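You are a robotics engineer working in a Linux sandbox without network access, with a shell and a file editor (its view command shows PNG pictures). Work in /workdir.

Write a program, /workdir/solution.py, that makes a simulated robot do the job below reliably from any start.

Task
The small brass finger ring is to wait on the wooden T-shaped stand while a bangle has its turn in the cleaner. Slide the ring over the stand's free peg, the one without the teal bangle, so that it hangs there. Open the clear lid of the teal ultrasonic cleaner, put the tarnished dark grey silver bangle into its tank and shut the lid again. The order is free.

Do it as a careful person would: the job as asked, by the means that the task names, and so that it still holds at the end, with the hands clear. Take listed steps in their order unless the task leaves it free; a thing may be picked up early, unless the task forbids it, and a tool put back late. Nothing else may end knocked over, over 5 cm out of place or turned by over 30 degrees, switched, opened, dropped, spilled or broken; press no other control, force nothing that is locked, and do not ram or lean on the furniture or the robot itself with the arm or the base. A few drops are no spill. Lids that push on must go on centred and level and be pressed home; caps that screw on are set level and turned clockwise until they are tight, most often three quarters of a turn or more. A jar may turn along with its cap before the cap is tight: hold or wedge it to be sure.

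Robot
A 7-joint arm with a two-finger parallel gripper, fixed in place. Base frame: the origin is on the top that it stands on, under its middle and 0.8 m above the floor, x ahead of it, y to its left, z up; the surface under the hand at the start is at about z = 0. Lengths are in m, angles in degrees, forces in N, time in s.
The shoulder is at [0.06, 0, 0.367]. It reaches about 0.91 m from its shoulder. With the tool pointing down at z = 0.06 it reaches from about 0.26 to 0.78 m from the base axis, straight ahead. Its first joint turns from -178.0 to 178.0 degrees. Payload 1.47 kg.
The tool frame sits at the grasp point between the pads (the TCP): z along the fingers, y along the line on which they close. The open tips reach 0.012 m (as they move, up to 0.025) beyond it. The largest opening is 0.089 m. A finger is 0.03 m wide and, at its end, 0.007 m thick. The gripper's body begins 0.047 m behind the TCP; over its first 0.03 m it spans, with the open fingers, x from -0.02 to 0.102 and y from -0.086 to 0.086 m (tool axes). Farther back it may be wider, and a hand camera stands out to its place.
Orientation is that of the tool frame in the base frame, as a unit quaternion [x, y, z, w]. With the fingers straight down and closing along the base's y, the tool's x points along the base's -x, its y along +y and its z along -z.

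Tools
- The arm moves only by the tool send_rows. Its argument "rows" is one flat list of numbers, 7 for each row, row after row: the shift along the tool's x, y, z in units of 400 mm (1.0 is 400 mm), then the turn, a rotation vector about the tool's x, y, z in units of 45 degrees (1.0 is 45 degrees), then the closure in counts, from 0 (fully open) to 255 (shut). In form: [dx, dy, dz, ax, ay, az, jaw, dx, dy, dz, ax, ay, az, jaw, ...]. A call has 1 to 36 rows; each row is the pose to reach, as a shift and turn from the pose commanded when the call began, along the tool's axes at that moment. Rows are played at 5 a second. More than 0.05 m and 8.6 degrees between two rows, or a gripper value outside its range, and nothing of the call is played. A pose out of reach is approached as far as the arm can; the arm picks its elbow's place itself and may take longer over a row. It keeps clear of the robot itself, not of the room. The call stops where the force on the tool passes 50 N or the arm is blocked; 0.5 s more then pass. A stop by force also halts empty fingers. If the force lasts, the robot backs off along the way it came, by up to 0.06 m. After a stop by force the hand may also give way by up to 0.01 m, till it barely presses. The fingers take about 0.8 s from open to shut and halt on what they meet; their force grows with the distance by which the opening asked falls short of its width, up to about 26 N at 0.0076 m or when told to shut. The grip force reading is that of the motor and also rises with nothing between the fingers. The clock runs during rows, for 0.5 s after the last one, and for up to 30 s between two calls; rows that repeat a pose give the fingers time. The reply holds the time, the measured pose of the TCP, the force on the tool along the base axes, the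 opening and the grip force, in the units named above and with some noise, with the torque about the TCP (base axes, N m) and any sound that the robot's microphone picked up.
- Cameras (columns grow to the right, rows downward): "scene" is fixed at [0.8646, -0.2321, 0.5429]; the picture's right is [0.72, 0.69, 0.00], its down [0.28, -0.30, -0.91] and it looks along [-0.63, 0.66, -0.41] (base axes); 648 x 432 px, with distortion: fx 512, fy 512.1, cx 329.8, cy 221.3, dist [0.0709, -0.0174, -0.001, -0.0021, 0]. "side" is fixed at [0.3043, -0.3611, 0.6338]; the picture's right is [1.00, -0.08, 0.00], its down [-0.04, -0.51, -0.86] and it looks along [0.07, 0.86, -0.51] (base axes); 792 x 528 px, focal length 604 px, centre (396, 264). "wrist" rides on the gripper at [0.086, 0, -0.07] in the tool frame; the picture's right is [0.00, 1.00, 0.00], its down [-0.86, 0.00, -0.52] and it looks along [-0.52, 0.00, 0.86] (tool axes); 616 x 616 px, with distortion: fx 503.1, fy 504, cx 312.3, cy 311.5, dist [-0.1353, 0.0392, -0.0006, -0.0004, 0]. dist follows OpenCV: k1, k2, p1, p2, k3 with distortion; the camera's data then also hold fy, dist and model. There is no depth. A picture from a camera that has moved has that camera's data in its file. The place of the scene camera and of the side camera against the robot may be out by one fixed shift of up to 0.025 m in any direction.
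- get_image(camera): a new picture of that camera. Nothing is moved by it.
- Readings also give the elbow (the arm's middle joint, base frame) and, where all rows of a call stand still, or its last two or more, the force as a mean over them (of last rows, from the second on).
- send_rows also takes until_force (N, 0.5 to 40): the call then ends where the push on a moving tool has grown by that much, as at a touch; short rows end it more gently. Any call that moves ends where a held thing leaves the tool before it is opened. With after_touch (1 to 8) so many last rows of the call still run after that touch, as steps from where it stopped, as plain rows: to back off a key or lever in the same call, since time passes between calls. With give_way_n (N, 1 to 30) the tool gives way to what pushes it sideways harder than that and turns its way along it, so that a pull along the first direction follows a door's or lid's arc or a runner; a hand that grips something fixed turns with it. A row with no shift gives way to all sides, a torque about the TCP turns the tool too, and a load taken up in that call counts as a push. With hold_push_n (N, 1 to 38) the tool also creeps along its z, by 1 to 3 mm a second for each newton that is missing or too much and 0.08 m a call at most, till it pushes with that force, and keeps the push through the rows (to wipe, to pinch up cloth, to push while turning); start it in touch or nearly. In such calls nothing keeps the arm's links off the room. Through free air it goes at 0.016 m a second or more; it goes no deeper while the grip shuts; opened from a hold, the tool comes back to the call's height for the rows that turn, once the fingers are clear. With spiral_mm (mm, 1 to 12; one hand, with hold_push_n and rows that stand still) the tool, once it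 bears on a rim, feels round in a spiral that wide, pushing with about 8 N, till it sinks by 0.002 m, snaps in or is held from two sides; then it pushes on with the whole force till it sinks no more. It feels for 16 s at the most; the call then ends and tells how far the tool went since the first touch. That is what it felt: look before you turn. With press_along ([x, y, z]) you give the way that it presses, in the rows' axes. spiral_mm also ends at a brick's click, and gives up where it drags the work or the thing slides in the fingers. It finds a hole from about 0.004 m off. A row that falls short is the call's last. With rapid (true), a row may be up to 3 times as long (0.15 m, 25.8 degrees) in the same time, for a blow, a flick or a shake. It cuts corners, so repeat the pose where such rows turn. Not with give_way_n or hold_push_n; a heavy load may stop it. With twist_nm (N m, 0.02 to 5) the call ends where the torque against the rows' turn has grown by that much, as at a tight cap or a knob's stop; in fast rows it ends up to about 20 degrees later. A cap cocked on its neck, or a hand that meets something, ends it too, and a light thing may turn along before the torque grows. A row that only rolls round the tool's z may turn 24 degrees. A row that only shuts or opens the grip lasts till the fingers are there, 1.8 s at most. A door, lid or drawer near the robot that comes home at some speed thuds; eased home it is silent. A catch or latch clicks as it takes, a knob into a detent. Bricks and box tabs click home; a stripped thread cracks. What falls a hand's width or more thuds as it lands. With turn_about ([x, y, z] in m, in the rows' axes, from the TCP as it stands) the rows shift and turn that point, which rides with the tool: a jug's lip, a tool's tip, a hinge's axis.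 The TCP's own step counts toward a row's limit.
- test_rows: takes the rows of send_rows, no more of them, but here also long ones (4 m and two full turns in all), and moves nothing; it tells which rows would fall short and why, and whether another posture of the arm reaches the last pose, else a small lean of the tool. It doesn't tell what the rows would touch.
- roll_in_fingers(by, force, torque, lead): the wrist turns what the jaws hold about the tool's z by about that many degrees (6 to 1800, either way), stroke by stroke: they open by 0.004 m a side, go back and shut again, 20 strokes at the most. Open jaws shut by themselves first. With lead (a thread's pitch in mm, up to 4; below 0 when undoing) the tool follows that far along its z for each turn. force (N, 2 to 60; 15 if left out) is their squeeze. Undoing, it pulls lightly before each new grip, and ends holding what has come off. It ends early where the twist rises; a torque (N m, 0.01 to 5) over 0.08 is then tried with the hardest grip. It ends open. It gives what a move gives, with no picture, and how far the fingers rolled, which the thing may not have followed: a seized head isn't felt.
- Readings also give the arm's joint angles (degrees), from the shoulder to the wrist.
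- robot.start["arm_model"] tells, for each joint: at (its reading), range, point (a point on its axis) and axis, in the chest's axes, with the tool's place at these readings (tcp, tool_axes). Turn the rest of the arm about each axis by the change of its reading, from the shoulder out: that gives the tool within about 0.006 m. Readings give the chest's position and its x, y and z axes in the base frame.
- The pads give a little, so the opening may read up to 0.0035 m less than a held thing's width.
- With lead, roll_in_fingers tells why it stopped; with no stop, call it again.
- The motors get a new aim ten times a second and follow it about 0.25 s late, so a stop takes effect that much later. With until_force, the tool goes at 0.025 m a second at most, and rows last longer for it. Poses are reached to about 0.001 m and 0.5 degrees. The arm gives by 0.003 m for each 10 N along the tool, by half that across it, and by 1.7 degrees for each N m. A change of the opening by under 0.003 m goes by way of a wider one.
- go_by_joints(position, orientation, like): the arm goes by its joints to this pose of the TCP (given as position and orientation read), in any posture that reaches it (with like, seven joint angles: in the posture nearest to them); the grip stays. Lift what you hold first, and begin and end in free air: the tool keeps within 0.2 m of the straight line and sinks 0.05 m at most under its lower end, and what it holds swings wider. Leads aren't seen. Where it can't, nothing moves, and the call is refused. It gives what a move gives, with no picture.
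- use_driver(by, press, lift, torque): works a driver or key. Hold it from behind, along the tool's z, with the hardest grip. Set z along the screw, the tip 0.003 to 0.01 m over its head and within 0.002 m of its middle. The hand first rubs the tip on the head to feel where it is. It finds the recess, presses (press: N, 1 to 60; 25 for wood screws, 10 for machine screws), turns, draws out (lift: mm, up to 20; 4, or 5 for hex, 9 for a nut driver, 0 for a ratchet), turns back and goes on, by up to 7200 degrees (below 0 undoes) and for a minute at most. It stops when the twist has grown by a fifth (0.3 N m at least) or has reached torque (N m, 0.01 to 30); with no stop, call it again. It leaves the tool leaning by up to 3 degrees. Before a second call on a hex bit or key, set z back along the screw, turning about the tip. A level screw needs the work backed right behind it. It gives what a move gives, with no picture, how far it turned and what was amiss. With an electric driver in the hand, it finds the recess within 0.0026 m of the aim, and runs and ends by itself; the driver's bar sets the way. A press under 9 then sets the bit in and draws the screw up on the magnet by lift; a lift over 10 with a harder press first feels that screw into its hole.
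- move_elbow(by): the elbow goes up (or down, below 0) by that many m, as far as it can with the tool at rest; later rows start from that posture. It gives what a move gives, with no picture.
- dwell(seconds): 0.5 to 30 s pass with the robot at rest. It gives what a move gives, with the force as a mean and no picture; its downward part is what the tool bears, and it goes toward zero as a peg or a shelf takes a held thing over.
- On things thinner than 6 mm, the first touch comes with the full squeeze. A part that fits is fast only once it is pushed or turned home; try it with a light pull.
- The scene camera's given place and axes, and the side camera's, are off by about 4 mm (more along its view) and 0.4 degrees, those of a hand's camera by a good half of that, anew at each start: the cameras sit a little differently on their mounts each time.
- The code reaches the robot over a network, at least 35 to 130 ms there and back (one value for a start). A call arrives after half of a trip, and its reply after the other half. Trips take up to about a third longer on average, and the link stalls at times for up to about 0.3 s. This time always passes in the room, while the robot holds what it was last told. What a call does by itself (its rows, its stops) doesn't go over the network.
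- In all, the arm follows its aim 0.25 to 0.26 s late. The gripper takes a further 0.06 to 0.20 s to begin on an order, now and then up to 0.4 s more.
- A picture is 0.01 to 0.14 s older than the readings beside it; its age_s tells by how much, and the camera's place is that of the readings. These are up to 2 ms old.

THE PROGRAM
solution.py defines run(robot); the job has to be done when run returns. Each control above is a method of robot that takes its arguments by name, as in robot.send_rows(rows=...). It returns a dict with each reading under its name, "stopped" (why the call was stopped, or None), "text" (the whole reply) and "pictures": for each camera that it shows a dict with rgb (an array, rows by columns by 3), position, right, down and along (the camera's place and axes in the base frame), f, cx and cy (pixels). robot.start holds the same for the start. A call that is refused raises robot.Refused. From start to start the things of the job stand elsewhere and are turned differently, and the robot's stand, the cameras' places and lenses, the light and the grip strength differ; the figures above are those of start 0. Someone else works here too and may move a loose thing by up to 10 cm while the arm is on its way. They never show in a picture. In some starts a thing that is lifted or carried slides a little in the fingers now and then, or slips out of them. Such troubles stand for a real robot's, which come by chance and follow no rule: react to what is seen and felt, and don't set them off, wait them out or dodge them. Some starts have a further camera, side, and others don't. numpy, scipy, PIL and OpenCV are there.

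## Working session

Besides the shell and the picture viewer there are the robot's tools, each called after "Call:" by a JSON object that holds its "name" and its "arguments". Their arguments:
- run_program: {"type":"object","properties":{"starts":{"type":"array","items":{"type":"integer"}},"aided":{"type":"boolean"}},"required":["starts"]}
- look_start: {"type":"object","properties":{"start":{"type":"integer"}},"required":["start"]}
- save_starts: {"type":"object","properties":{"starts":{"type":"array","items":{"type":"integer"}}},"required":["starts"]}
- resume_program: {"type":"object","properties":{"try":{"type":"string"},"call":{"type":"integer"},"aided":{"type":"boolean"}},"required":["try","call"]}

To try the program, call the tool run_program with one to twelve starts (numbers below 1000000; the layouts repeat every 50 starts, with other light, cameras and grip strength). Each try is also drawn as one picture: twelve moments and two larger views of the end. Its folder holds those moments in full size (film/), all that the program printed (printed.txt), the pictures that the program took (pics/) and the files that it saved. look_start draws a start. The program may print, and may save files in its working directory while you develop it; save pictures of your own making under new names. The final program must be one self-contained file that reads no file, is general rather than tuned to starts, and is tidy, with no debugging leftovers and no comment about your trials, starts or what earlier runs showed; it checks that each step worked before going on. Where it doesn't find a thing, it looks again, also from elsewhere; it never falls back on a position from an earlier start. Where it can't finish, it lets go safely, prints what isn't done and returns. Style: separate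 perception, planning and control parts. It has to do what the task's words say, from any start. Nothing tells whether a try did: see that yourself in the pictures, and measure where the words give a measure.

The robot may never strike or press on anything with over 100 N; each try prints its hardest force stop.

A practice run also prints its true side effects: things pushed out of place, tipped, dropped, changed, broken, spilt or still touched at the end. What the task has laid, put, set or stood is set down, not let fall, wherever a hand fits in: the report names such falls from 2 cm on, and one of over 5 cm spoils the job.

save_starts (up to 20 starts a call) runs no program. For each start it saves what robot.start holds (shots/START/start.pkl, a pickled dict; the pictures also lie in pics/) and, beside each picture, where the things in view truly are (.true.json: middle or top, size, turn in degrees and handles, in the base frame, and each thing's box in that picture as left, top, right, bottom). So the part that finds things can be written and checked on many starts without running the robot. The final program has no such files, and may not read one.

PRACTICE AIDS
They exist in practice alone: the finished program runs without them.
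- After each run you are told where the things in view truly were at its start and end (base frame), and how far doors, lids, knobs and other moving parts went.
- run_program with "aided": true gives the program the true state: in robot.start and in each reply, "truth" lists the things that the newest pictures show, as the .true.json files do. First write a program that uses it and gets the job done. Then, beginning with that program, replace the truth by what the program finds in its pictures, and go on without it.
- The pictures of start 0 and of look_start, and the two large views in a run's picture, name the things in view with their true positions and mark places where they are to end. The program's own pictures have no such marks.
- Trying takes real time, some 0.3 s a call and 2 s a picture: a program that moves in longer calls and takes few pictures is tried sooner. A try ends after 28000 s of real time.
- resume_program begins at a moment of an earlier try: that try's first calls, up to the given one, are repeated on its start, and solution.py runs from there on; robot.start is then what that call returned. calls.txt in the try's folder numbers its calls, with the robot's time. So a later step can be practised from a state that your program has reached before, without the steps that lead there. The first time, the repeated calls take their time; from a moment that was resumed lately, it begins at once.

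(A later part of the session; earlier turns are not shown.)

```bash
cd /workdir && cat src/3_planning.py src/4_control.py
```

```text
# ------------------------------------------------------------------------------ planning

TRAVEL_HEIGHT = 0.14
CARRY_HEIGHT = 0.035
SQUEEZE = 0.004
THREADING = [(-0.046, 0.2215), (-0.0375, 0.218), (-0.0292, 0.213), (-0.01, 0.212), (-0.01, 0.2095)]  # y and z on the stand


class Kinematics:
    """The arm's joint chain. Postures are seven joint angles in degrees."""

    EASY = np.array([0, 20, 0, 110, 0, 50, 0.])
    STIFFNESS = np.array([0, 0.2, 2, 0.2, 0.3, 0.05, 0.05])
    MARGINS = np.array([[30, 20, 30, 10, 30, 100, 30], [30, 20, 30, 10, 30, 20, 30]])

    def __init__(self, start):
        model = start['arm_model']
        chest = rigid(start['chest position'], np.transpose(start['chest axes']))
        self.known = np.array(model['at'])
        self.low, self.high = np.transpose(model['range'])
        self.points = apply(chest, model['point'])
        self.axes = unit(np.array(model['axis']) @ chest[:3, :3].T)
        self.tool = chest @ rigid(model['tcp'], np.transpose(model['tool_axes']))
        self.shoulder, elbow, wrist = self.points[[0, 3, 5]]
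        sideways, self.hand_length = np.split(apply(inverse(self.tool), wrist), [2])
        self.span = sum(map(np.linalg.norm, (elbow - self.shoulder, wrist - elbow, sideways)))

    def chain(self, posture):
        """The joints' points and axes and the tool's pose."""
        moved, points, axes = np.eye(4), [], []
        for point, axis, angle in zip(self.points, self.axes, np.radians(posture - self.known)):
            points.append(apply(moved, point))
            axes.append(moved[:3, :3] @ axis)
            rotation = cv2.Rodrigues(axis * angle)[0]
            moved = moved @ rigid(point - rotation @ point, rotation)
        return np.array(points), np.array(axes), moved @ self.tool

    def _crowding(self, posture):
        return posture - np.clip(posture, self.low + self.MARGINS[0], self.high - self.MARGINS[1])

    def strain(self, posture):
        """How awkward a posture is: far from the easy one or near the joints' limits."""
        return (self.STIFFNESS @ (posture - self.EASY) ** 2 + 20 * np.sum(self._crowding(posture) ** 2)) / 1e4

    def refine(self, pose, posture):
        """The least strained posture near the given one that reaches the pose, or None."""
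        for _ in range(40):
            points, axes, tool = self.chain(posture)
            error = np.r_[pose[:3, 3] - tool[:3, 3], 0.3 * cv2.Rodrigues(pose[:3, :3] @ tool[:3, :3].T)[0].ravel()]
            jacobian = np.c_[np.cross(axes, tool[:3, 3] - points), 0.3 * axes].T * np.radians(1)
            crowding = self._crowding(posture)
            pull = self.STIFFNESS * (posture - self.EASY) + 20 * crowding
            give = self.STIFFNESS + 20 * (crowding != 0) + 0.5
            weight = 1e9
            step = np.linalg.solve(weight * jacobian.T @ jacobian + np.diag(give), weight * jacobian.T @ error - pull)
            posture = np.clip(posture + step / max(1, abs(step).max() / 20), self.low + 3, self.high - 3)
            if abs(step).max() < 0.5:
                break
        return posture if np.linalg.norm(error) < 0.003 else None

    def follow(self, poses, posture):
        """The postures that lead on from one through some poses, or None."""
        postures = []
        for pose in poses:
            posture = None if posture is None else self.refine(pose, posture)
            postures.append(posture)
        return None if posture is None else postures

    def solve(self, pose):
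        """The least strained posture that reaches the pose, or None."""
        if np.linalg.norm(pose[:3, 3] + pose[:3, 2] * self.hand_length - self.shoulder) > self.span - 0.006:
            return None
        bearing = heading(pose[:3, 3] - self.shoulder)
        found = []
        for forearm in (0, -70, 70):
            seed = self.EASY + [bearing, 0, 0, 0, forearm, 0, 0]
            roll = inverse(self.chain(seed)[2]) @ pose
            seed[6] = np.clip(heading([roll[0, 0] + roll[1, 1], roll[1, 0] - roll[0, 1]]), -160, 160)
            found.append(self.refine(pose, seed))
        return min((posture for posture in found if posture is not None), key=self.strain, default=None)


class World:
    """What is known of the bench."""

    def __init__(self):
        self.cleaner = self.stand = None
        self.lid = 0.0
        self.sightings = {RING: [], BANGLE: []}

    def obstacles(self):
        """Pairs of a frame and boxes in it."""
        known = []
        if self.cleaner is not None:
            known.append((self.cleaner, CLEANER_BOXES + [BEHIND_BOX]))
            known.append((self.cleaner @ lid_turn(self.lid), LID_BOXES))
        if self.stand is not None:
            known.append((self.stand, STAND_BOXES + [PEGS_BOX]))
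        return known


# hold: the hoop's pose in the tool frame; yaw: the tool's turn about the hoop's axis;
# square: whether the hoop is held level, across its middle.
Grasp = collections.namedtuple('Grasp', 'hold yaw lean opening width square')


def tool_at(place, grasp):
    """The tool's pose for a grasp on a hoop that lies at a place."""
    return place @ turn('z', grasp.yaw) @ DOWN @ inverse(grasp.hold)


def grasps_on(hoop):
    """All grasps worth trying: across the hoop or on the bangle's wire, upright or leaning."""
    styles = [(0, hoop.width + (0.0085 if hoop is RING else 0.012), hoop.width)]
    if hoop is BANGLE:
        styles += [(side * hoop.radius, 0.018, 2 * hoop.wire) for side in (-1, 1)]
    for offset, opening, width in styles:
        for lean in (0, 8, -8, 15, -15, 22, -22, 30, -30, 40, -40, 50, -50):
            corner = shift(-0.0127 * np.sign(lean), 0, fingertip(width) - 0.0035)
            hold = corner @ turn('y', -lean) @ shift(0.002 * np.sign(lean), offset, 0.0035 - hoop.wire)
            for yaw in range(0, 360, 15):
                yield Grasp(hold, yaw, lean, opening, width, offset == 0 and lean == 0)


def lowest(pose, gap):
    """The height of the hand's lowest point."""
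    return apply(pose, hand_points(gap))[:, 2].min()


def at_height(pose, gap, height):
    """The pose moved up or down until the hand's lowest point is at a height."""
    return shift(z=height - lowest(pose, gap)) @ pose


def drawn_back(pose, gap, height):
    """The pose drawn back along the tool, by 3 cm at least, until the hand's lowest point is at a height."""
    return pose @ shift(z=min(-0.03, (height - lowest(pose, gap)) / pose[2, 2]))


def lid_turn(angle):
    return HINGE @ turn('x', -angle) @ inverse(HINGE)


class LidSwing:
    """Poses in which the fingers cage the lid's tab, in line with the lid."""

    OPENING, CAGE = 0.024, 0.012

    def __init__(self, cleaner, roll, lean):
        self.hinge, self.roll, self.lean = cleaner @ HINGE, roll, lean

    def at(self, angle, back=0.0):
        """The pose at a lid angle, drawn back from the tab by a distance."""
        lean = np.interp(angle, [20, 90], [0, self.lean])
        radius = np.interp(angle, [8, 24], [0.129, 0.118]) + 0.016 * abs(np.sin(np.radians(lean))) + back
        dip = np.interp(angle, [0, 30], [10, 0])
        return (self.hinge @ turn('x', -angle) @ shift(y=-radius) @ turn('x', -dip) @ turn('z', -lean)
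                @ turn('x', -90) @ turn('z', self.roll) @ shift(z=-0.025))

    def clear_of(self, angle):
        """A pose in free air before the tab."""
        pose = self.at(angle, 0.06)
        return at_height(pose, self.OPENING, max(TRAVEL_HEIGHT, lowest(pose, self.OPENING)))

    def arc(self, start, end):
        return [self.at(angle) for angle in np.linspace(start, end, int(abs(end - start) / 2) + 2)]

    def angle_of(self, tool):
        _, y, z = apply(inverse(self.hinge) @ tool, [0, 0, 0.025])
        return heading([-y, z])


def at_stand(stand, x, y, z, pitch=20):
    """A pose that faces the stand, pitched down; 20 degrees suit both a peg's shaft and its raised end."""
    return stand @ shift(x, y, z) @ turn('x', -90 - pitch) @ turn('z', -90)


class Planner:
    """Chooses viewpoints, grasps and routes that the arm reaches and that keep clear."""

    CLUTTER_HEIGHT = 0.1

    def __init__(self, kinematics, world, mount):
        self.kinematics, self.world, self.mount = kinematics, world, mount

    def room(self, points):
        """The least distance from points to the known obstacles and the arm's own column."""
        column = (shift(*self.kinematics.shoulder[:2]), [[-0.07, 0.07, -0.07, 0.07, 0, 0.43]])
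        least = np.inf
        for frame, boxes in self.world.obstacles() + [column]:
            local = apply(inverse(frame), points)
            least = min(least, *[box_distance(local, box).min() for box in boxes])
        return least

    def forearm_room(self, posture):
        joints = self.kinematics.chain(posture)[0]
        forearm = np.linspace(joints[3], joints[5], 8)[2:]
        return min(self.room(forearm), forearm[:, 2].min() - self.CLUTTER_HEIGHT) - 0.05

    def travel_room(self, posture, gap):
        """The room round hand and forearm, with everything low on the bench counted as taken."""
        hand = apply(self.kinematics.chain(posture)[2], hand_points(gap))
        return min(self.room(hand), hand[:, 2].min() - self.CLUTTER_HEIGHT, self.forearm_room(posture))

    def route(self, start, end, gap):
        """The postures to go through, by the joints, from one posture to another."""
        def tucked(posture):
            bearing = heading(self.kinematics.chain(posture)[2][:3, 3] - self.kinematics.shoulder)
            return np.array([bearing, -30, 0, 140, 0, 35, posture[6]])

        def raised(height, *postures):
            higher = [self.kinematics.refine(shift(z=height) @ self.kinematics.chain(posture)[2], posture) for posture in postures]
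            return [posture for posture in higher if posture is not None]

        def divided(path, step):
            return [posture for a, b in zip(path, path[1:])
                    for posture in np.linspace(a, b, int(abs(b - a).max() / step) + 2)[1:]]

        needed = min(0.025, self.travel_room(start, gap) - 0.003, self.travel_room(end, gap) - 0.003)
        for vias in ([], raised(0.05, (start + end) / 2), raised(0.12, (start + end) / 2), raised(0.1, start, end),
                     [tucked(start)], [tucked(end)], [tucked(start), tucked(end)],
                     [*raised(0.1, start), tucked(start), tucked(end), *raised(0.1, end)]):
            if all(self.travel_room(posture, gap) >= needed for posture in divided([start, *vias, end], 5)):
                return divided([start, *vias, end], 60)
        return None

    def ranked(self, choices, posture, gap):
        """Of (pose, penalty) pairs, the clear and reachable (pose, posture) pairs, best first."""
        rated = []
        for pose, penalty in sorted(choices, key=lambda choice: choice[1]):
            goal = self.kinematics.solve(pose) if len(rated) < 12 else None
            if goal is not None and self.travel_room(goal, gap) > 0.02:
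                rated.append((penalty + self.kinematics.strain(goal) + abs(goal - posture).max() / 2000, pose, goal))
        return [entry[1:] for entry in sorted(rated, key=lambda entry: entry[0])]

    def camera_on(self, target, distance, yaw, pitch):
        """The tool's pose from which the camera sees a target, pitched from straight down towards yaw."""
        camera = shift(*target) @ turn('z', yaw) @ turn('y', -pitch) @ DOWN @ turn('z', 90) @ shift(z=-distance)
        return camera @ inverse(self.mount)

    def survey_poses(self, tool):
        """High views all over the arm's reach, those nearest to the tool first."""
        own = heading(tool[:3, 3] - self.kinematics.shoulder)
        for bearing in sorted(range(-75, 76, 30), key=lambda bearing: abs(bearing - np.clip(own, -30, 30) - 1)):
            target = apply(shift(*self.kinematics.shoulder[:2]) @ turn('z', bearing), [0.5, 0, 0])
            yield self.camera_on(target, 0.53, bearing, 9)

    def viewpoints(self, target, distance, direction, unlike=None):
        """Poses that show a target, with penalties for straying from a direction and for a blocked sight.

        Those that see it from much the same side as the view given as unlike are left out.
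        """
        bearing = heading(np.subtract(target, self.kinematics.shoulder))
        for yaw, pitch, extra in itertools.product(bearing + np.arange(-135, 136, 45), (-35, -18, 0, 18, 35), (0, 0.08)):
            pose = self.camera_on(target, distance + extra, yaw, pitch)
            camera = pose @ self.mount
            if unlike is None or -camera[:3, 2] @ unit(unlike.pose[:3, 3] - target) < np.cos(np.radians(22)):
                blocked = self.room(np.linspace(target, camera[:3, 3], 30)[3:]) < 0.008
                yield pose, np.linalg.norm(camera[:3, 2] + unit(direction)) + 3 * extra + blocked

    def grasp(self, hoop, place, goal, space, failed):
        """The grasp that is least likely to disturb anything and needs little turning towards a goal pose."""
        rated = []
        for grasp in grasps_on(hoop):
            pose = tool_at(place, grasp)
            cost = (0 if grasp.square else 1.5 + abs(grasp.lean) / 20) + abs(wrap(heading(pose[:, 0]) - heading(goal[:, 0]))) / 400
            cost += sum(grasp.width == other.width and abs(wrap(2 * (grasp.yaw - other.yaw))) < 50
                        for spot, other in failed if separation(spot, place)[0] < 0.005)
            if pose[2, 2] < -0.5 and lowest(pose, grasp.opening) > -0.003:
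                rated.append((cost, grasp, pose))
        best, least = None, np.inf
        for cost, grasp, pose in sorted(rated, key=lambda entry: entry[0]):
            hand = apply(pose, hand_points(grasp.opening))
            cost += space.doubts(hand[hand[:, 2] < self.CLUTTER_HEIGHT]) / 40 if cost < least else 0
            if cost < least:
                way_in = [hand + 0.006 * place[:3, 2]] + [hand - back * pose[:3, 2] for back in (0.02, 0.05, 0.09)]
                room = self.room(np.vstack(way_in))
                postures = room > 0.004 and self.descent(pose, grasp.opening)
                cost += max(map(self.kinematics.strain, postures)) + 30 * max(0, 0.02 - room) if postures else np.inf
            if cost < least:
                best, least = grasp, cost
        if best is None:
            raise Trouble(f'the {hoop.name} lies where the hand cannot take it')
        print('    grasp', best[1:], 'cost %.2f' % least)  # DEV
        return best

    def descent(self, pose, gap):
        """The postures at the bottom and top of a descent along the tool to a pose, or None."""
        postures = self.kinematics.follow([pose, drawn_back(pose, gap, TRAVEL_HEIGHT)], self.kinematics.solve(pose))
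        if postures and self.forearm_room(postures[0]) > 0 and self.travel_room(postures[1], gap) > 0.012:
            return postures
        return None

    def handy_spot(self, hoop, grasp, near, space):
        """The tool's pose for laying a held hoop on a bare place nearby that the arm reaches with ease."""
        patch = np.vstack([circle(32) * radius for radius in np.arange(0.005, hoop.width / 2 + 0.035, 0.006)])
        rated = []
        for step in lattice([-0.3, 0.3, -0.3, 0.3, 0, 0], 0.02):
            spot = shift(*(near[:2, 3] + step[:2]), hoop.wire)
            radius = np.linalg.norm(spot[:2, 3] - self.kinematics.shoulder[:2])
            cost = 20 * space.doubts(apply(spot, patch)) / len(patch) + np.linalg.norm(step)
            cost += 10 * max(0, abs(radius - 0.48) - 0.15) + 30 * max(0, 0.08 - self.room(spot[None, :3, 3]))
            rated.append((cost, spot))
        for _, spot in sorted(rated, key=lambda entry: entry[0])[:60]:
            pose = tool_at(spot, grasp._replace(yaw=heading(near[:, 1]) + 90))
            if self.room(apply(pose, hand_points(grasp.opening))) > 0.015 and self.descent(pose, grasp.opening):
                return pose
        raise Trouble(f'there is no place to lay the {hoop.name} down')

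    def low_path(self, start, posture, end, hoop, grasp, space):
        """Poses that carry a hoop just above bare table to beneath an end pose, or None."""
        end = at_height(end, grasp.width, CARRY_HEIGHT)
        across = unit(np.cross(end[:3, 3] - start[:3, 3], [0, 0, 1]))
        load = np.r_[hand_points(grasp.width), apply(grasp.hold, circle(24) * hoop.width / 2)]
        best, least = None, 2.5
        for bow in (0, 0.04, -0.04, 0.08, -0.08, 0.13, -0.13):
            path = [shift(*across * bow * np.sin(np.pi * share)) @ blend(start, end, share) for share in np.linspace(0, 1, 13)[1:]]
            swept = np.vstack([apply(pose, load) for pose in path])
            cost = space.doubts(swept[swept[:, 2] < self.CLUTTER_HEIGHT]) / 100 + 3 * abs(bow)
            print('      bow', bow, 'cost %.2f room %.3f' % (cost, self.room(swept)))  # DEV
            postures = cost < least and self.room(swept) > 0.008 and self.kinematics.follow(path, posture)
            cost += max(map(self.kinematics.strain, postures)) if postures else np.inf
            if cost < least:
                best, least = path, cost
        print('    low path', best is not None, 'cost %.2f' % least)  # DEV
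        return best

    def lid_swing(self):
        """The way of holding the tab that is easiest on the arm over the lid's whole travel."""
        rated = []
        for roll in (0, 180):
            for lean in (0, 15, -15, 25, -25):
                swing = LidSwing(self.world.cleaner, roll, lean)
                poses = [swing.at(angle) for angle in np.linspace(0, LID_OPEN, 8)] + [swing.at(LID_OPEN, 0.06)]
                postures = self.kinematics.follow(poses, self.kinematics.solve(poses[0]))
                if postures and self.ranked([(poses[-1], 0)], postures[-1], swing.OPENING):
                    hand = np.vstack([apply(inverse(self.world.stand) @ pose, hand_points(swing.OPENING)) for pose in poses])
                    room = min(box_distance(hand, box).min() for box in STAND_BOXES + [PEGS_BOX])
                    strain = np.mean([self.kinematics.strain(posture) for posture in postures])
                    if room > 0.01:
                        rated.append((strain + abs(lean) / 1000 + 10 * max(0, 0.04 - room), swing))
        if not rated:
            raise Trouble('the arm cannot follow the lid')
        print('    swings', [(s.roll, s.lean, float(round(c, 3))) for c, s in rated])  # DEV
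        return min(rated, key=lambda entry: entry[0])[1]


# ------------------------------------------------------------------------------- control

class Arm:
    """Moves the tool and the fingers and keeps the latest readings."""

    ROW_UNITS = np.r_[[0.4] * 3, [np.radians(45)] * 3]

    def __init__(self, robot):
        self.robot = robot
        self.opening = WIDE_OPEN
        self._read(robot.start)
        self.aim = self.pose
        self.trail = []

    def _read(self, reply):
        self.pose = rigid(reply['position'], Rotation.from_quat(reply['orientation']).as_matrix())
        self.posture = np.array(reply['joint angles'])
        self.gap, self.squeeze = reply['finger_gap'], reply['grip_force']
        return reply['stopped']

    @property
    def span(self):
        """The gap between the fingers, rounded for planning."""
        return round(self.gap, 3)

    def _path(self, poses, step):
        path = [self.aim]
        for pose in poses:
            last = path[-1]
            distance, angle = separation(last, pose)
            count = int(max(distance / step, angle / 6)) + 1
            path += [blend(last, pose, k / count) for k in range(1, count + 1)]
        return path[1:]

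    def _play(self, path, **options):
        closure = 255 * (1 - self.opening / WIDE_OPEN)
        for first in range(0, len(path), 36):
            part = path[first:first + 36]
            rows = [np.r_[untwist(inverse(self.aim) @ pose) / self.ROW_UNITS, closure] for pose in part]
            stopped = self._read(self.robot.send_rows(rows=np.ravel(rows).tolist(), **options))
            self.aim = self.pose if stopped else part[-1]
            if stopped:
                return stopped
        return None

    def move(self, *poses, step=0.02, **options):
        """Goes through poses in straight lines, by a step in each row."""
        path = self._path(poses, step)
        stopped = self._play(path + path[-1:] * 2, **options)
        distance, angle = separation(self.pose, poses[-1])
        if stopped or distance > 0.01 or angle > 4:
            raise Trouble(stopped or 'the arm fell short of its aim')

    def trim(self, pose, tolerance=0.001):
        """Corrects for the arm's sag until the tool stands at a pose."""
        for _ in range(4):
            print('      trim', (1000 * (self.pose - pose)[:3, 3]).round(1), round(separation(self.pose, pose)[1], 2))  # DEV
            if separation(self.pose, pose)[0] < tolerance:
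                break
            self.aim = self.pose
            self.move(pose, step=0.002)

    def feel(self, pose, force, step=0.004):
        """Goes towards a pose until the tool touches something; tells whether it did."""
        return bool(self._play(self._path([pose], step), until_force=force))

    def mark(self):
        """Notes the present pose as part of the way back out of a tight place."""
        self.trail.append(self.aim)

    def back_out(self):
        while self.trail:
            self.move(self.trail[-1], step=np.clip(separation(self.aim, self.trail[-1])[0] / 5, 0.003, 0.02))
            self.trail.pop()

    def grip(self, opening):
        self.opening = opening
        self._play([self.aim] * 3)

    def swing(self, pose, posture):
        """Goes to a pose by the joints."""
        stopped = self._read(self.robot.go_by_joints(
            position=pose[:3, 3].tolist(), orientation=Rotation.from_matrix(pose[:3, :3]).as_quat().tolist(),
            like=posture.tolist()))
        self.aim = self.pose if stopped else pose
        if stopped:
            raise Trouble(stopped)

    def picture(self):
        self._read(self.robot.dwell(seconds=0.5))
        return self.robot.get_image(camera='wrist')['pictures']['wrist']
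```

```bash
cd /workdir && cat src/5_task.py
```

```text
# ---------------------------------------------------------------------------------- task

class Job:
    """The steps of the job. A step raises Trouble where it cannot go on."""

    def __init__(self, robot):
        self.robot, self.arm, self.world = robot, Arm(robot), World()
        self.kinematics = Kinematics(robot.start)
        self.mount = inverse(self.arm.pose) @ camera_pose(robot.start['pictures']['wrist'])
        self.planner = Planner(self.kinematics, self.world, self.mount)
        self.held = None
        self.failed_grasps = []
        self.views = collections.deque(maxlen=20)

    # Getting about and looking

    def look(self):
        picture = self.arm.picture()
        self.views.append(View(picture, self.arm.pose, self.mount, self.arm.gap))
        return self.views[-1]

    def get_clear(self):
        """Leaves any tight place and rises above everything low on the bench."""
        arm = self.arm
        arm.back_out()
        if lowest(arm.aim, arm.span) < TRAVEL_HEIGHT - 0.02:
            arm.move(at_height(arm.aim, arm.span, TRAVEL_HEIGHT), step=0.03)

    def travel(self, options):
        """Goes to the first of the (pose, posture) options that has a clear route."""
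        self.get_clear()
        for pose, posture in options:
            route = self.planner.route(self.arm.posture, posture, self.arm.span)
            if route is None:
                continue
            print('    travel', fmt(pose), posture.round(), 'legs', len(route))  # DEV
            try:
                for via in route[:-1]:
                    self.arm.swing(self.kinematics.chain(via)[2], via)
                return self.arm.swing(pose, posture)
            except self.robot.Refused:
                continue
        raise Trouble('there is no clear way to where the hand has to go')

    def go_to(self, *choices):
        self.travel(self.planner.ranked(choices, self.arm.posture, self.arm.span))

    def go_above(self, pose, gap):
        self.travel([(drawn_back(pose, gap, TRAVEL_HEIGHT), self.planner.descent(pose, gap)[1])])

    def free_hand(self):
        """Gets clear and, unless they hold something, opens the fingers out of the camera's way."""
        self.get_clear()
        if self.held is None and self.arm.opening < WIDE_OPEN:
            self.arm.grip(WIDE_OPEN)

    def look_at(self, target, distance, direction=(0, 0, 1), unlike=None):
        self.free_hand()
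        self.go_to(*self.planner.viewpoints(target, distance, direction, unlike))
        return self.look()

    def survey(self):
        """Yields one high view of the bench after another."""
        for pose in self.planner.survey_poses(self.arm.pose):
            self.free_hand()
            if self.guarded(self.go_to, (pose, 0)) is not False:
                yield self.look()

    def calibrate(self):
        for _ in self.survey():
            mount, support = calibrate_mount([self.views.pop()], self.mount)
            print('mount', fmt(inverse(self.mount) @ mount), support)  # DEV
            if support > 0.55:
                self.mount = self.planner.mount = mount
                return
        raise Trouble('the fingers do not show in the hand camera')

    def find_fixtures(self):
        """Looks over the bench until cleaner and stand are found, noting hoops on the way."""
        views = []
        for view in self.survey():
            views.append(view)
            for hoop, sightings in self.world.sightings.items():
                sightings += hoops_on_table(view, hoop, view.pose[:2, 3], 0.45)
            if len(views) > 1:
                cleaner, stand = find_cleaner(views), find_stand(views)
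                if cleaner is not None and stand is not None:
                    self.world.cleaner, self.world.stand = cleaner, stand
                    return
        raise Trouble('the cleaner or the stand is not in sight')

    def look_at_cleaner(self, slant=0.3):
        """A near view of the cleaner, by which its pose is brought up to date."""
        for _ in range(2):
            cleaner = self.world.cleaner
            view = self.look_at(apply(cleaner, [0, -0.1 * slant, 0.1]), 0.24, cleaner[:3, :3] @ [0, -slant, 1])
            fit = refit_cleaner([view], cleaner)
            print('  cleaner', fmt(fit.pose), 'support %.2f' % fit.support, fit.count)  # DEV
            if fit.support > 0.55:
                self.world.cleaner = fit.pose
                return view
            self.find_fixtures()
        raise Trouble('the cleaner does not show clearly')

    def look_at_stand(self):
        """A view of both pegs from the front, by which the stand's pose is brought up to date."""
        for _ in range(2):
            self.free_hand()
            self.go_to((at_stand(self.world.stand, 0, -0.13, 0.26), 0))
            view = self.look()
            fit = refit_stand([view], self.world.stand)
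            print('  stand', fmt(fit.pose), 'support %.2f' % fit.support, fit.count)  # DEV
            if fit.support > 0.55:
                self.world.stand = fit.pose
                return view
            self.find_fixtures()
        raise Trouble('the stand does not show clearly')

    # Taking and setting down

    def leads(self, hoop):
        """Where to look for a hoop: where it was seen, where high views show it, and round about."""
        sightings = self.world.sightings[hoop][:3]
        yield from sightings
        for view in self.survey():
            yield from hoops_on_table(view, hoop, view.pose[:2, 3], 0.45)
        for last in sightings[:1]:
            yield from (shift(*0.15 * spoke) @ last for spoke in circle(6))

    def inspect(self, hoop, lead):
        """Two near views of a spot from different sides, and the hoop's place if they show it."""
        above = self.look_at(lead[:3, 3], 0.3)
        spot = next(iter(hoops_on_table(above, hoop, lead[:2, 3], 0.2)), lead)[:3, 3]
        aside = self.look_at(spot, 0.3, self.world.cleaner[:3, :3] @ [0, -0.5, 1], unlike=above)
        return [above, aside], place_of([above, aside], hoop, spot)

    def locate(self, hoop):
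        """The hoop's place, confirmed from close by, and the free space round it."""
        for lead in self.leads(hoop):
            views, place = self.guarded(self.inspect, hoop, lead) or (None, None)
            if place is not None:
                self.world.sightings[hoop] = [place]
                return place, FreeSpace(views, hoop, place)
        raise Trouble(f'the {hoop.name} is not in sight')

    def grasp(self, hoop, place, grasp):
        """Comes down on the hoop, looking again on the way, closes on it and lifts it a little."""
        arm = self.arm
        self.go_above(tool_at(place, grasp), grasp.opening)
        arm.grip(grasp.opening)
        arm.mark()
        for back in (0.05, 0.01):
            if arm.feel(tool_at(place, grasp) @ shift(z=-back), 5):
                raise Trouble(f'the hand met something above the {hoop.name}')
            seen = find_hoops(self.look(), hoop, place, 0.07)
            if not seen or separation(seen[0], place)[0] > 0.01:
                raise Trouble(f'the {hoop.name} is no longer where it was seen')
            place = seen[0]
        pose = tool_at(place, grasp)
        arm.trim(pose @ shift(z=-0.01))
        growth = fingertip(grasp.width) - fingertip(grasp.opening)
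        arm.feel(pose @ shift(z=growth + 0.004), 3, step=0.002)
        depth = (inverse(pose) @ arm.pose)[2, 3]
        print('    touch', (1000 * (inverse(pose) @ arm.pose)[:3, 3]).round(1), 'growth %.4f' % growth)  # DEV
        if depth < growth - 0.002:
            raise Trouble(f'the fingertips landed on something beside the {hoop.name}')
        if growth > 0.0015:
            arm.move(arm.pose @ shift(z=0.0012 - growth))
        arm.grip(max(grasp.width - SQUEEZE, 0))
        print('    gripped', arm.gap, arm.squeeze, (1000 * (inverse(pose) @ arm.pose)[:3, 3]).round(1))  # DEV
        if not self.holds(grasp):
            arm.grip(grasp.opening)
            raise Trouble(f'the fingers missed the {hoop.name}')
        self.held = hoop, grasp._replace(hold=shift(z=-(inverse(pose) @ arm.pose)[2, 3]) @ grasp.hold)
        arm.move(drawn_back(pose, grasp.width, CARRY_HEIGHT), step=0.01)
        arm.trail.clear()
        self.check_hold()

    def holds(self, grasp):
        return abs(self.arm.gap - grasp.width) < 0.003 and self.arm.squeeze > 3

    def check_hold(self):
        """Notes a hoop that has left the fingers as lying under them."""
        if self.held is not None and not self.holds(self.held[1]):
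            hoop, self.held = self.held[0], None
            self.world.sightings[hoop] = [shift(*apply(self.arm.pose, [0, 0, 0.04])[:2])]
            raise Trouble(f'the {hoop.name} slipped out of the fingers')

    def carry_beneath(self, pose):
        """Takes a hoop that is held low to beneath a pose, if a way over bare table is known; tells whether it is."""
        arm, (hoop, grasp) = self.arm, self.held
        low = lowest(arm.aim, grasp.width) < TRAVEL_HEIGHT - 0.03
        space = FreeSpace(self.views, hoop, self.world.sightings[hoop][0])
        path = low and self.planner.low_path(arm.aim, arm.posture, pose, hoop, grasp, space)
        if path:
            arm.move(*path, step=0.04)
        return bool(path)

    def lay_down(self):
        """Sets the held hoop down on a bare place that is easy to reach."""
        arm, (hoop, grasp) = self.arm, self.held
        arm.back_out()
        pose = self.planner.handy_spot(hoop, grasp, arm.aim, FreeSpace(self.views))
        if not self.carry_beneath(pose):
            self.go_above(pose, grasp.opening)
        arm.mark()
        arm.feel(shift(z=-0.008) @ pose, 3)
        arm.grip(grasp.opening)
        self.held = None
        self.world.sightings[hoop] = [shift(*(pose @ grasp.hold)[:3, 3])]

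    def pick(self, hoop, goal):
        """Ends with the hoop held level across its middle; an awkward one is first laid elsewhere."""
        for _ in range(3):
            place, space = self.locate(hoop)
            grasp = self.planner.grasp(hoop, place, goal, space, self.failed_grasps)
            try:
                self.grasp(hoop, place, grasp)
            finally:
                self.failed_grasps += [] if self.held else [(place, grasp)]
            if grasp.square:
                return
            self.lay_down()
        raise Trouble(f'the {hoop.name} cannot be taken level')

    def measure_hold(self, view):
        self.check_hold()
        hoop, grasp = self.held
        hold = held_pose(view, hoop, grasp.hold)
        if hold is None:
            raise Trouble(f'the {hoop.name} does not show between the fingers')
        return hold

    # The lid

    def swing_lid(self, end):
        """Cages the lid's tab between the fingers and leads it to an angle."""
        arm, world = self.arm, self.world
        swing, start = self.planner.lid_swing(), world.lid
        self.free_hand()
        arm.grip(swing.OPENING)
        self.go_to((swing.clear_of(start), 0))
        arm.mark()
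        arm.move(swing.at(start, 0.04))
        arm.trim(swing.at(start, 0.04))
        arm.mark()
        if arm.feel(swing.at(start), 6):
            raise Trouble('the fingers met something beside the tab')
        arm.trim(swing.at(start))
        arm.grip(swing.CAGE)
        try:
            arm.move(*swing.arc(start, end))
        finally:
            world.lid = swing.angle_of(arm.pose)
            print('    lid at %.1f' % world.lid, arm.posture, (1000 * (arm.pose - arm.aim)[:3, 3]).round(1))  # DEV
            arm.trail = [swing.clear_of(world.lid), swing.at(world.lid, 0.04)]
            arm.grip(swing.OPENING)
        arm.move(arm.trail[-1], step=0.01)  # DEV
        self.look()  # DEV

    def open_lid(self):
        self.look_at_cleaner()
        self.swing_lid(LID_OPEN)

    def shut_lid(self):
        self.swing_lid(0)

    def lid_is_shut(self):
        shut = lid_is_shut(self.look_at_cleaner(), self.world.cleaner)
        if shut:
            self.world.lid = 0.0
        return shut

    def lid_is_open(self):
        return not self.lid_is_shut() and self.world.lid > LID_OPEN - 6

    # The bangle

    def load_bangle(self):
        arm = self.arm
        floor = self.world.cleaner @ shift(z=TANK_FLOOR + BANGLE.wire) @ turn('z', -90) @ DOWN
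        before = floor @ shift(0.145, 0, -0.115)
        self.pick(BANGLE, before)
        self.carry_beneath(before)
        pose = floor @ shift(*-self.measure_hold(self.look())[:3, 3])
        self.go_to((before, 0))
        arm.mark()
        arm.move(shift(z=0.085) @ pose, step=0.04)
        arm.mark()
        pose = floor @ shift(*-self.measure_hold(self.look())[:3, 3])
        arm.feel(shift(z=-0.008) @ pose, 4)
        print('    tank touch', (1000 * (arm.pose - pose)[:3, 3]).round(1))  # DEV
        self.check_hold()
        if arm.pose[2, 3] - pose[2, 3] > 0.012:
            raise Trouble('the bangle did not reach the floor of the tank')
        arm.grip(0.076)
        self.held = None

    def bangle_is_loaded(self):
        return bangle_in_tank(self.look_at_cleaner(slant=0), self.world.cleaner)

    # The ring

    def hang_ring(self):
        arm, world = self.arm, self.world
        front = self.look_at_stand()
        peg = free_peg([front], world.stand)
        before = at_stand(world.stand, 0.01, -0.17, 0.1, pitch=90)
        self.pick(RING, before)
        self.carry_beneath(before)
        self.go_to((at_stand(world.stand, peg, -0.075, 0.228) @ inverse(self.held[1].hold), 0))
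        near = self.look()
        fit, hold = refit_stand([front, near], world.stand), self.measure_hold(near)
        print('  stand', fmt(fit.pose), 'tip', (apply(fit.pose, PEG[2] + [peg, 0, 0]) * 1000).round(1), 'support %.2f' % fit.support, fit.count)  # DEV
        if fit.support < 0.55:
            raise Trouble('the stand is no longer where it was seen')
        world.stand = fit.pose
        for y, z in THREADING:
            pose = at_stand(world.stand, peg, y, z) @ inverse(hold)
            arm.mark()
            arm.move(pose, step=max(0.003, separation(arm.aim, pose)[0] / 4))
            arm.trim(pose, 0.0015)
        view = self.look()
        fit = refit_stand([view], world.stand)
        ring = (inverse(fit.pose) @ view.tool @ self.measure_hold(view))[:3, 3] - [peg, 0, PEG[0, 2]]
        print('  ring on peg', (ring * 1000).round(1), 'support %.2f' % fit.support, fit.count)  # DEV
        if fit.support < 0.4 or np.hypot(ring[0], ring[2]) > RING.radius - RING.wire or ring[1] < PEG[1, 1]:
            raise Trouble('the ring has not gone over the peg')
        arm.grip(0.04)
        self.held = None

    def ring_hangs(self):
        view = self.look_at_stand()
        return ring_on_peg(view, self.world.stand, free_peg([view], self.world.stand))

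    # The whole job

    def guarded(self, step, *arguments):
        """Gives a step's result, or False after reporting its trouble."""
        try:
            return step(*arguments)
        except (Trouble, self.robot.Refused) as trouble:
            print(f'{step.__name__}: {trouble}')
            return False

    def empty_hand(self):
        """Lays down whatever a failed step has left in the fingers; tells whether they are empty."""
        for _ in range(3):
            self.guarded(self.check_hold)
            if self.held is not None:
                self.guarded(self.lay_down)
        return self.held is None

    def achieve(self, action, check, tries):
        """Repeats an action, each time from an empty hand, until its check confirms the result."""
        print('==', action.__name__)  # DEV
        for _ in range(tries):
            if self.held is not None:
                break
            self.guarded(action)
            if self.empty_hand() and self.guarded(check):
                return True
        return False

    def get_bearings(self):
        self.calibrate()
        self.find_fixtures()

    def knows_bench(self):
        return self.world.cleaner is not None

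    def perform(self):
        """Does the job and gives what is left undone."""
        ready = self.achieve(self.get_bearings, self.knows_bench, 2)
        opened = ready and self.achieve(self.open_lid, self.lid_is_open, 3)
        loaded = opened and self.achieve(self.load_bangle, self.bangle_is_loaded, 8)
        shut = self.world.lid == 0 or self.achieve(self.shut_lid, self.lid_is_shut, 3)
        hung = ready and self.achieve(self.hang_ring, self.ring_hangs, 8)
        self.guarded(self.free_hand)
        results = {'putting the bangle into the tank': loaded, 'shutting the lid': shut, 'hanging the ring': hung}
        return [part for part, done in results.items() if not done]


def run(robot):
    undone = Job(robot).perform()
    print('Not done: ' + ', '.join(undone) if undone else 'The job is done.')
```

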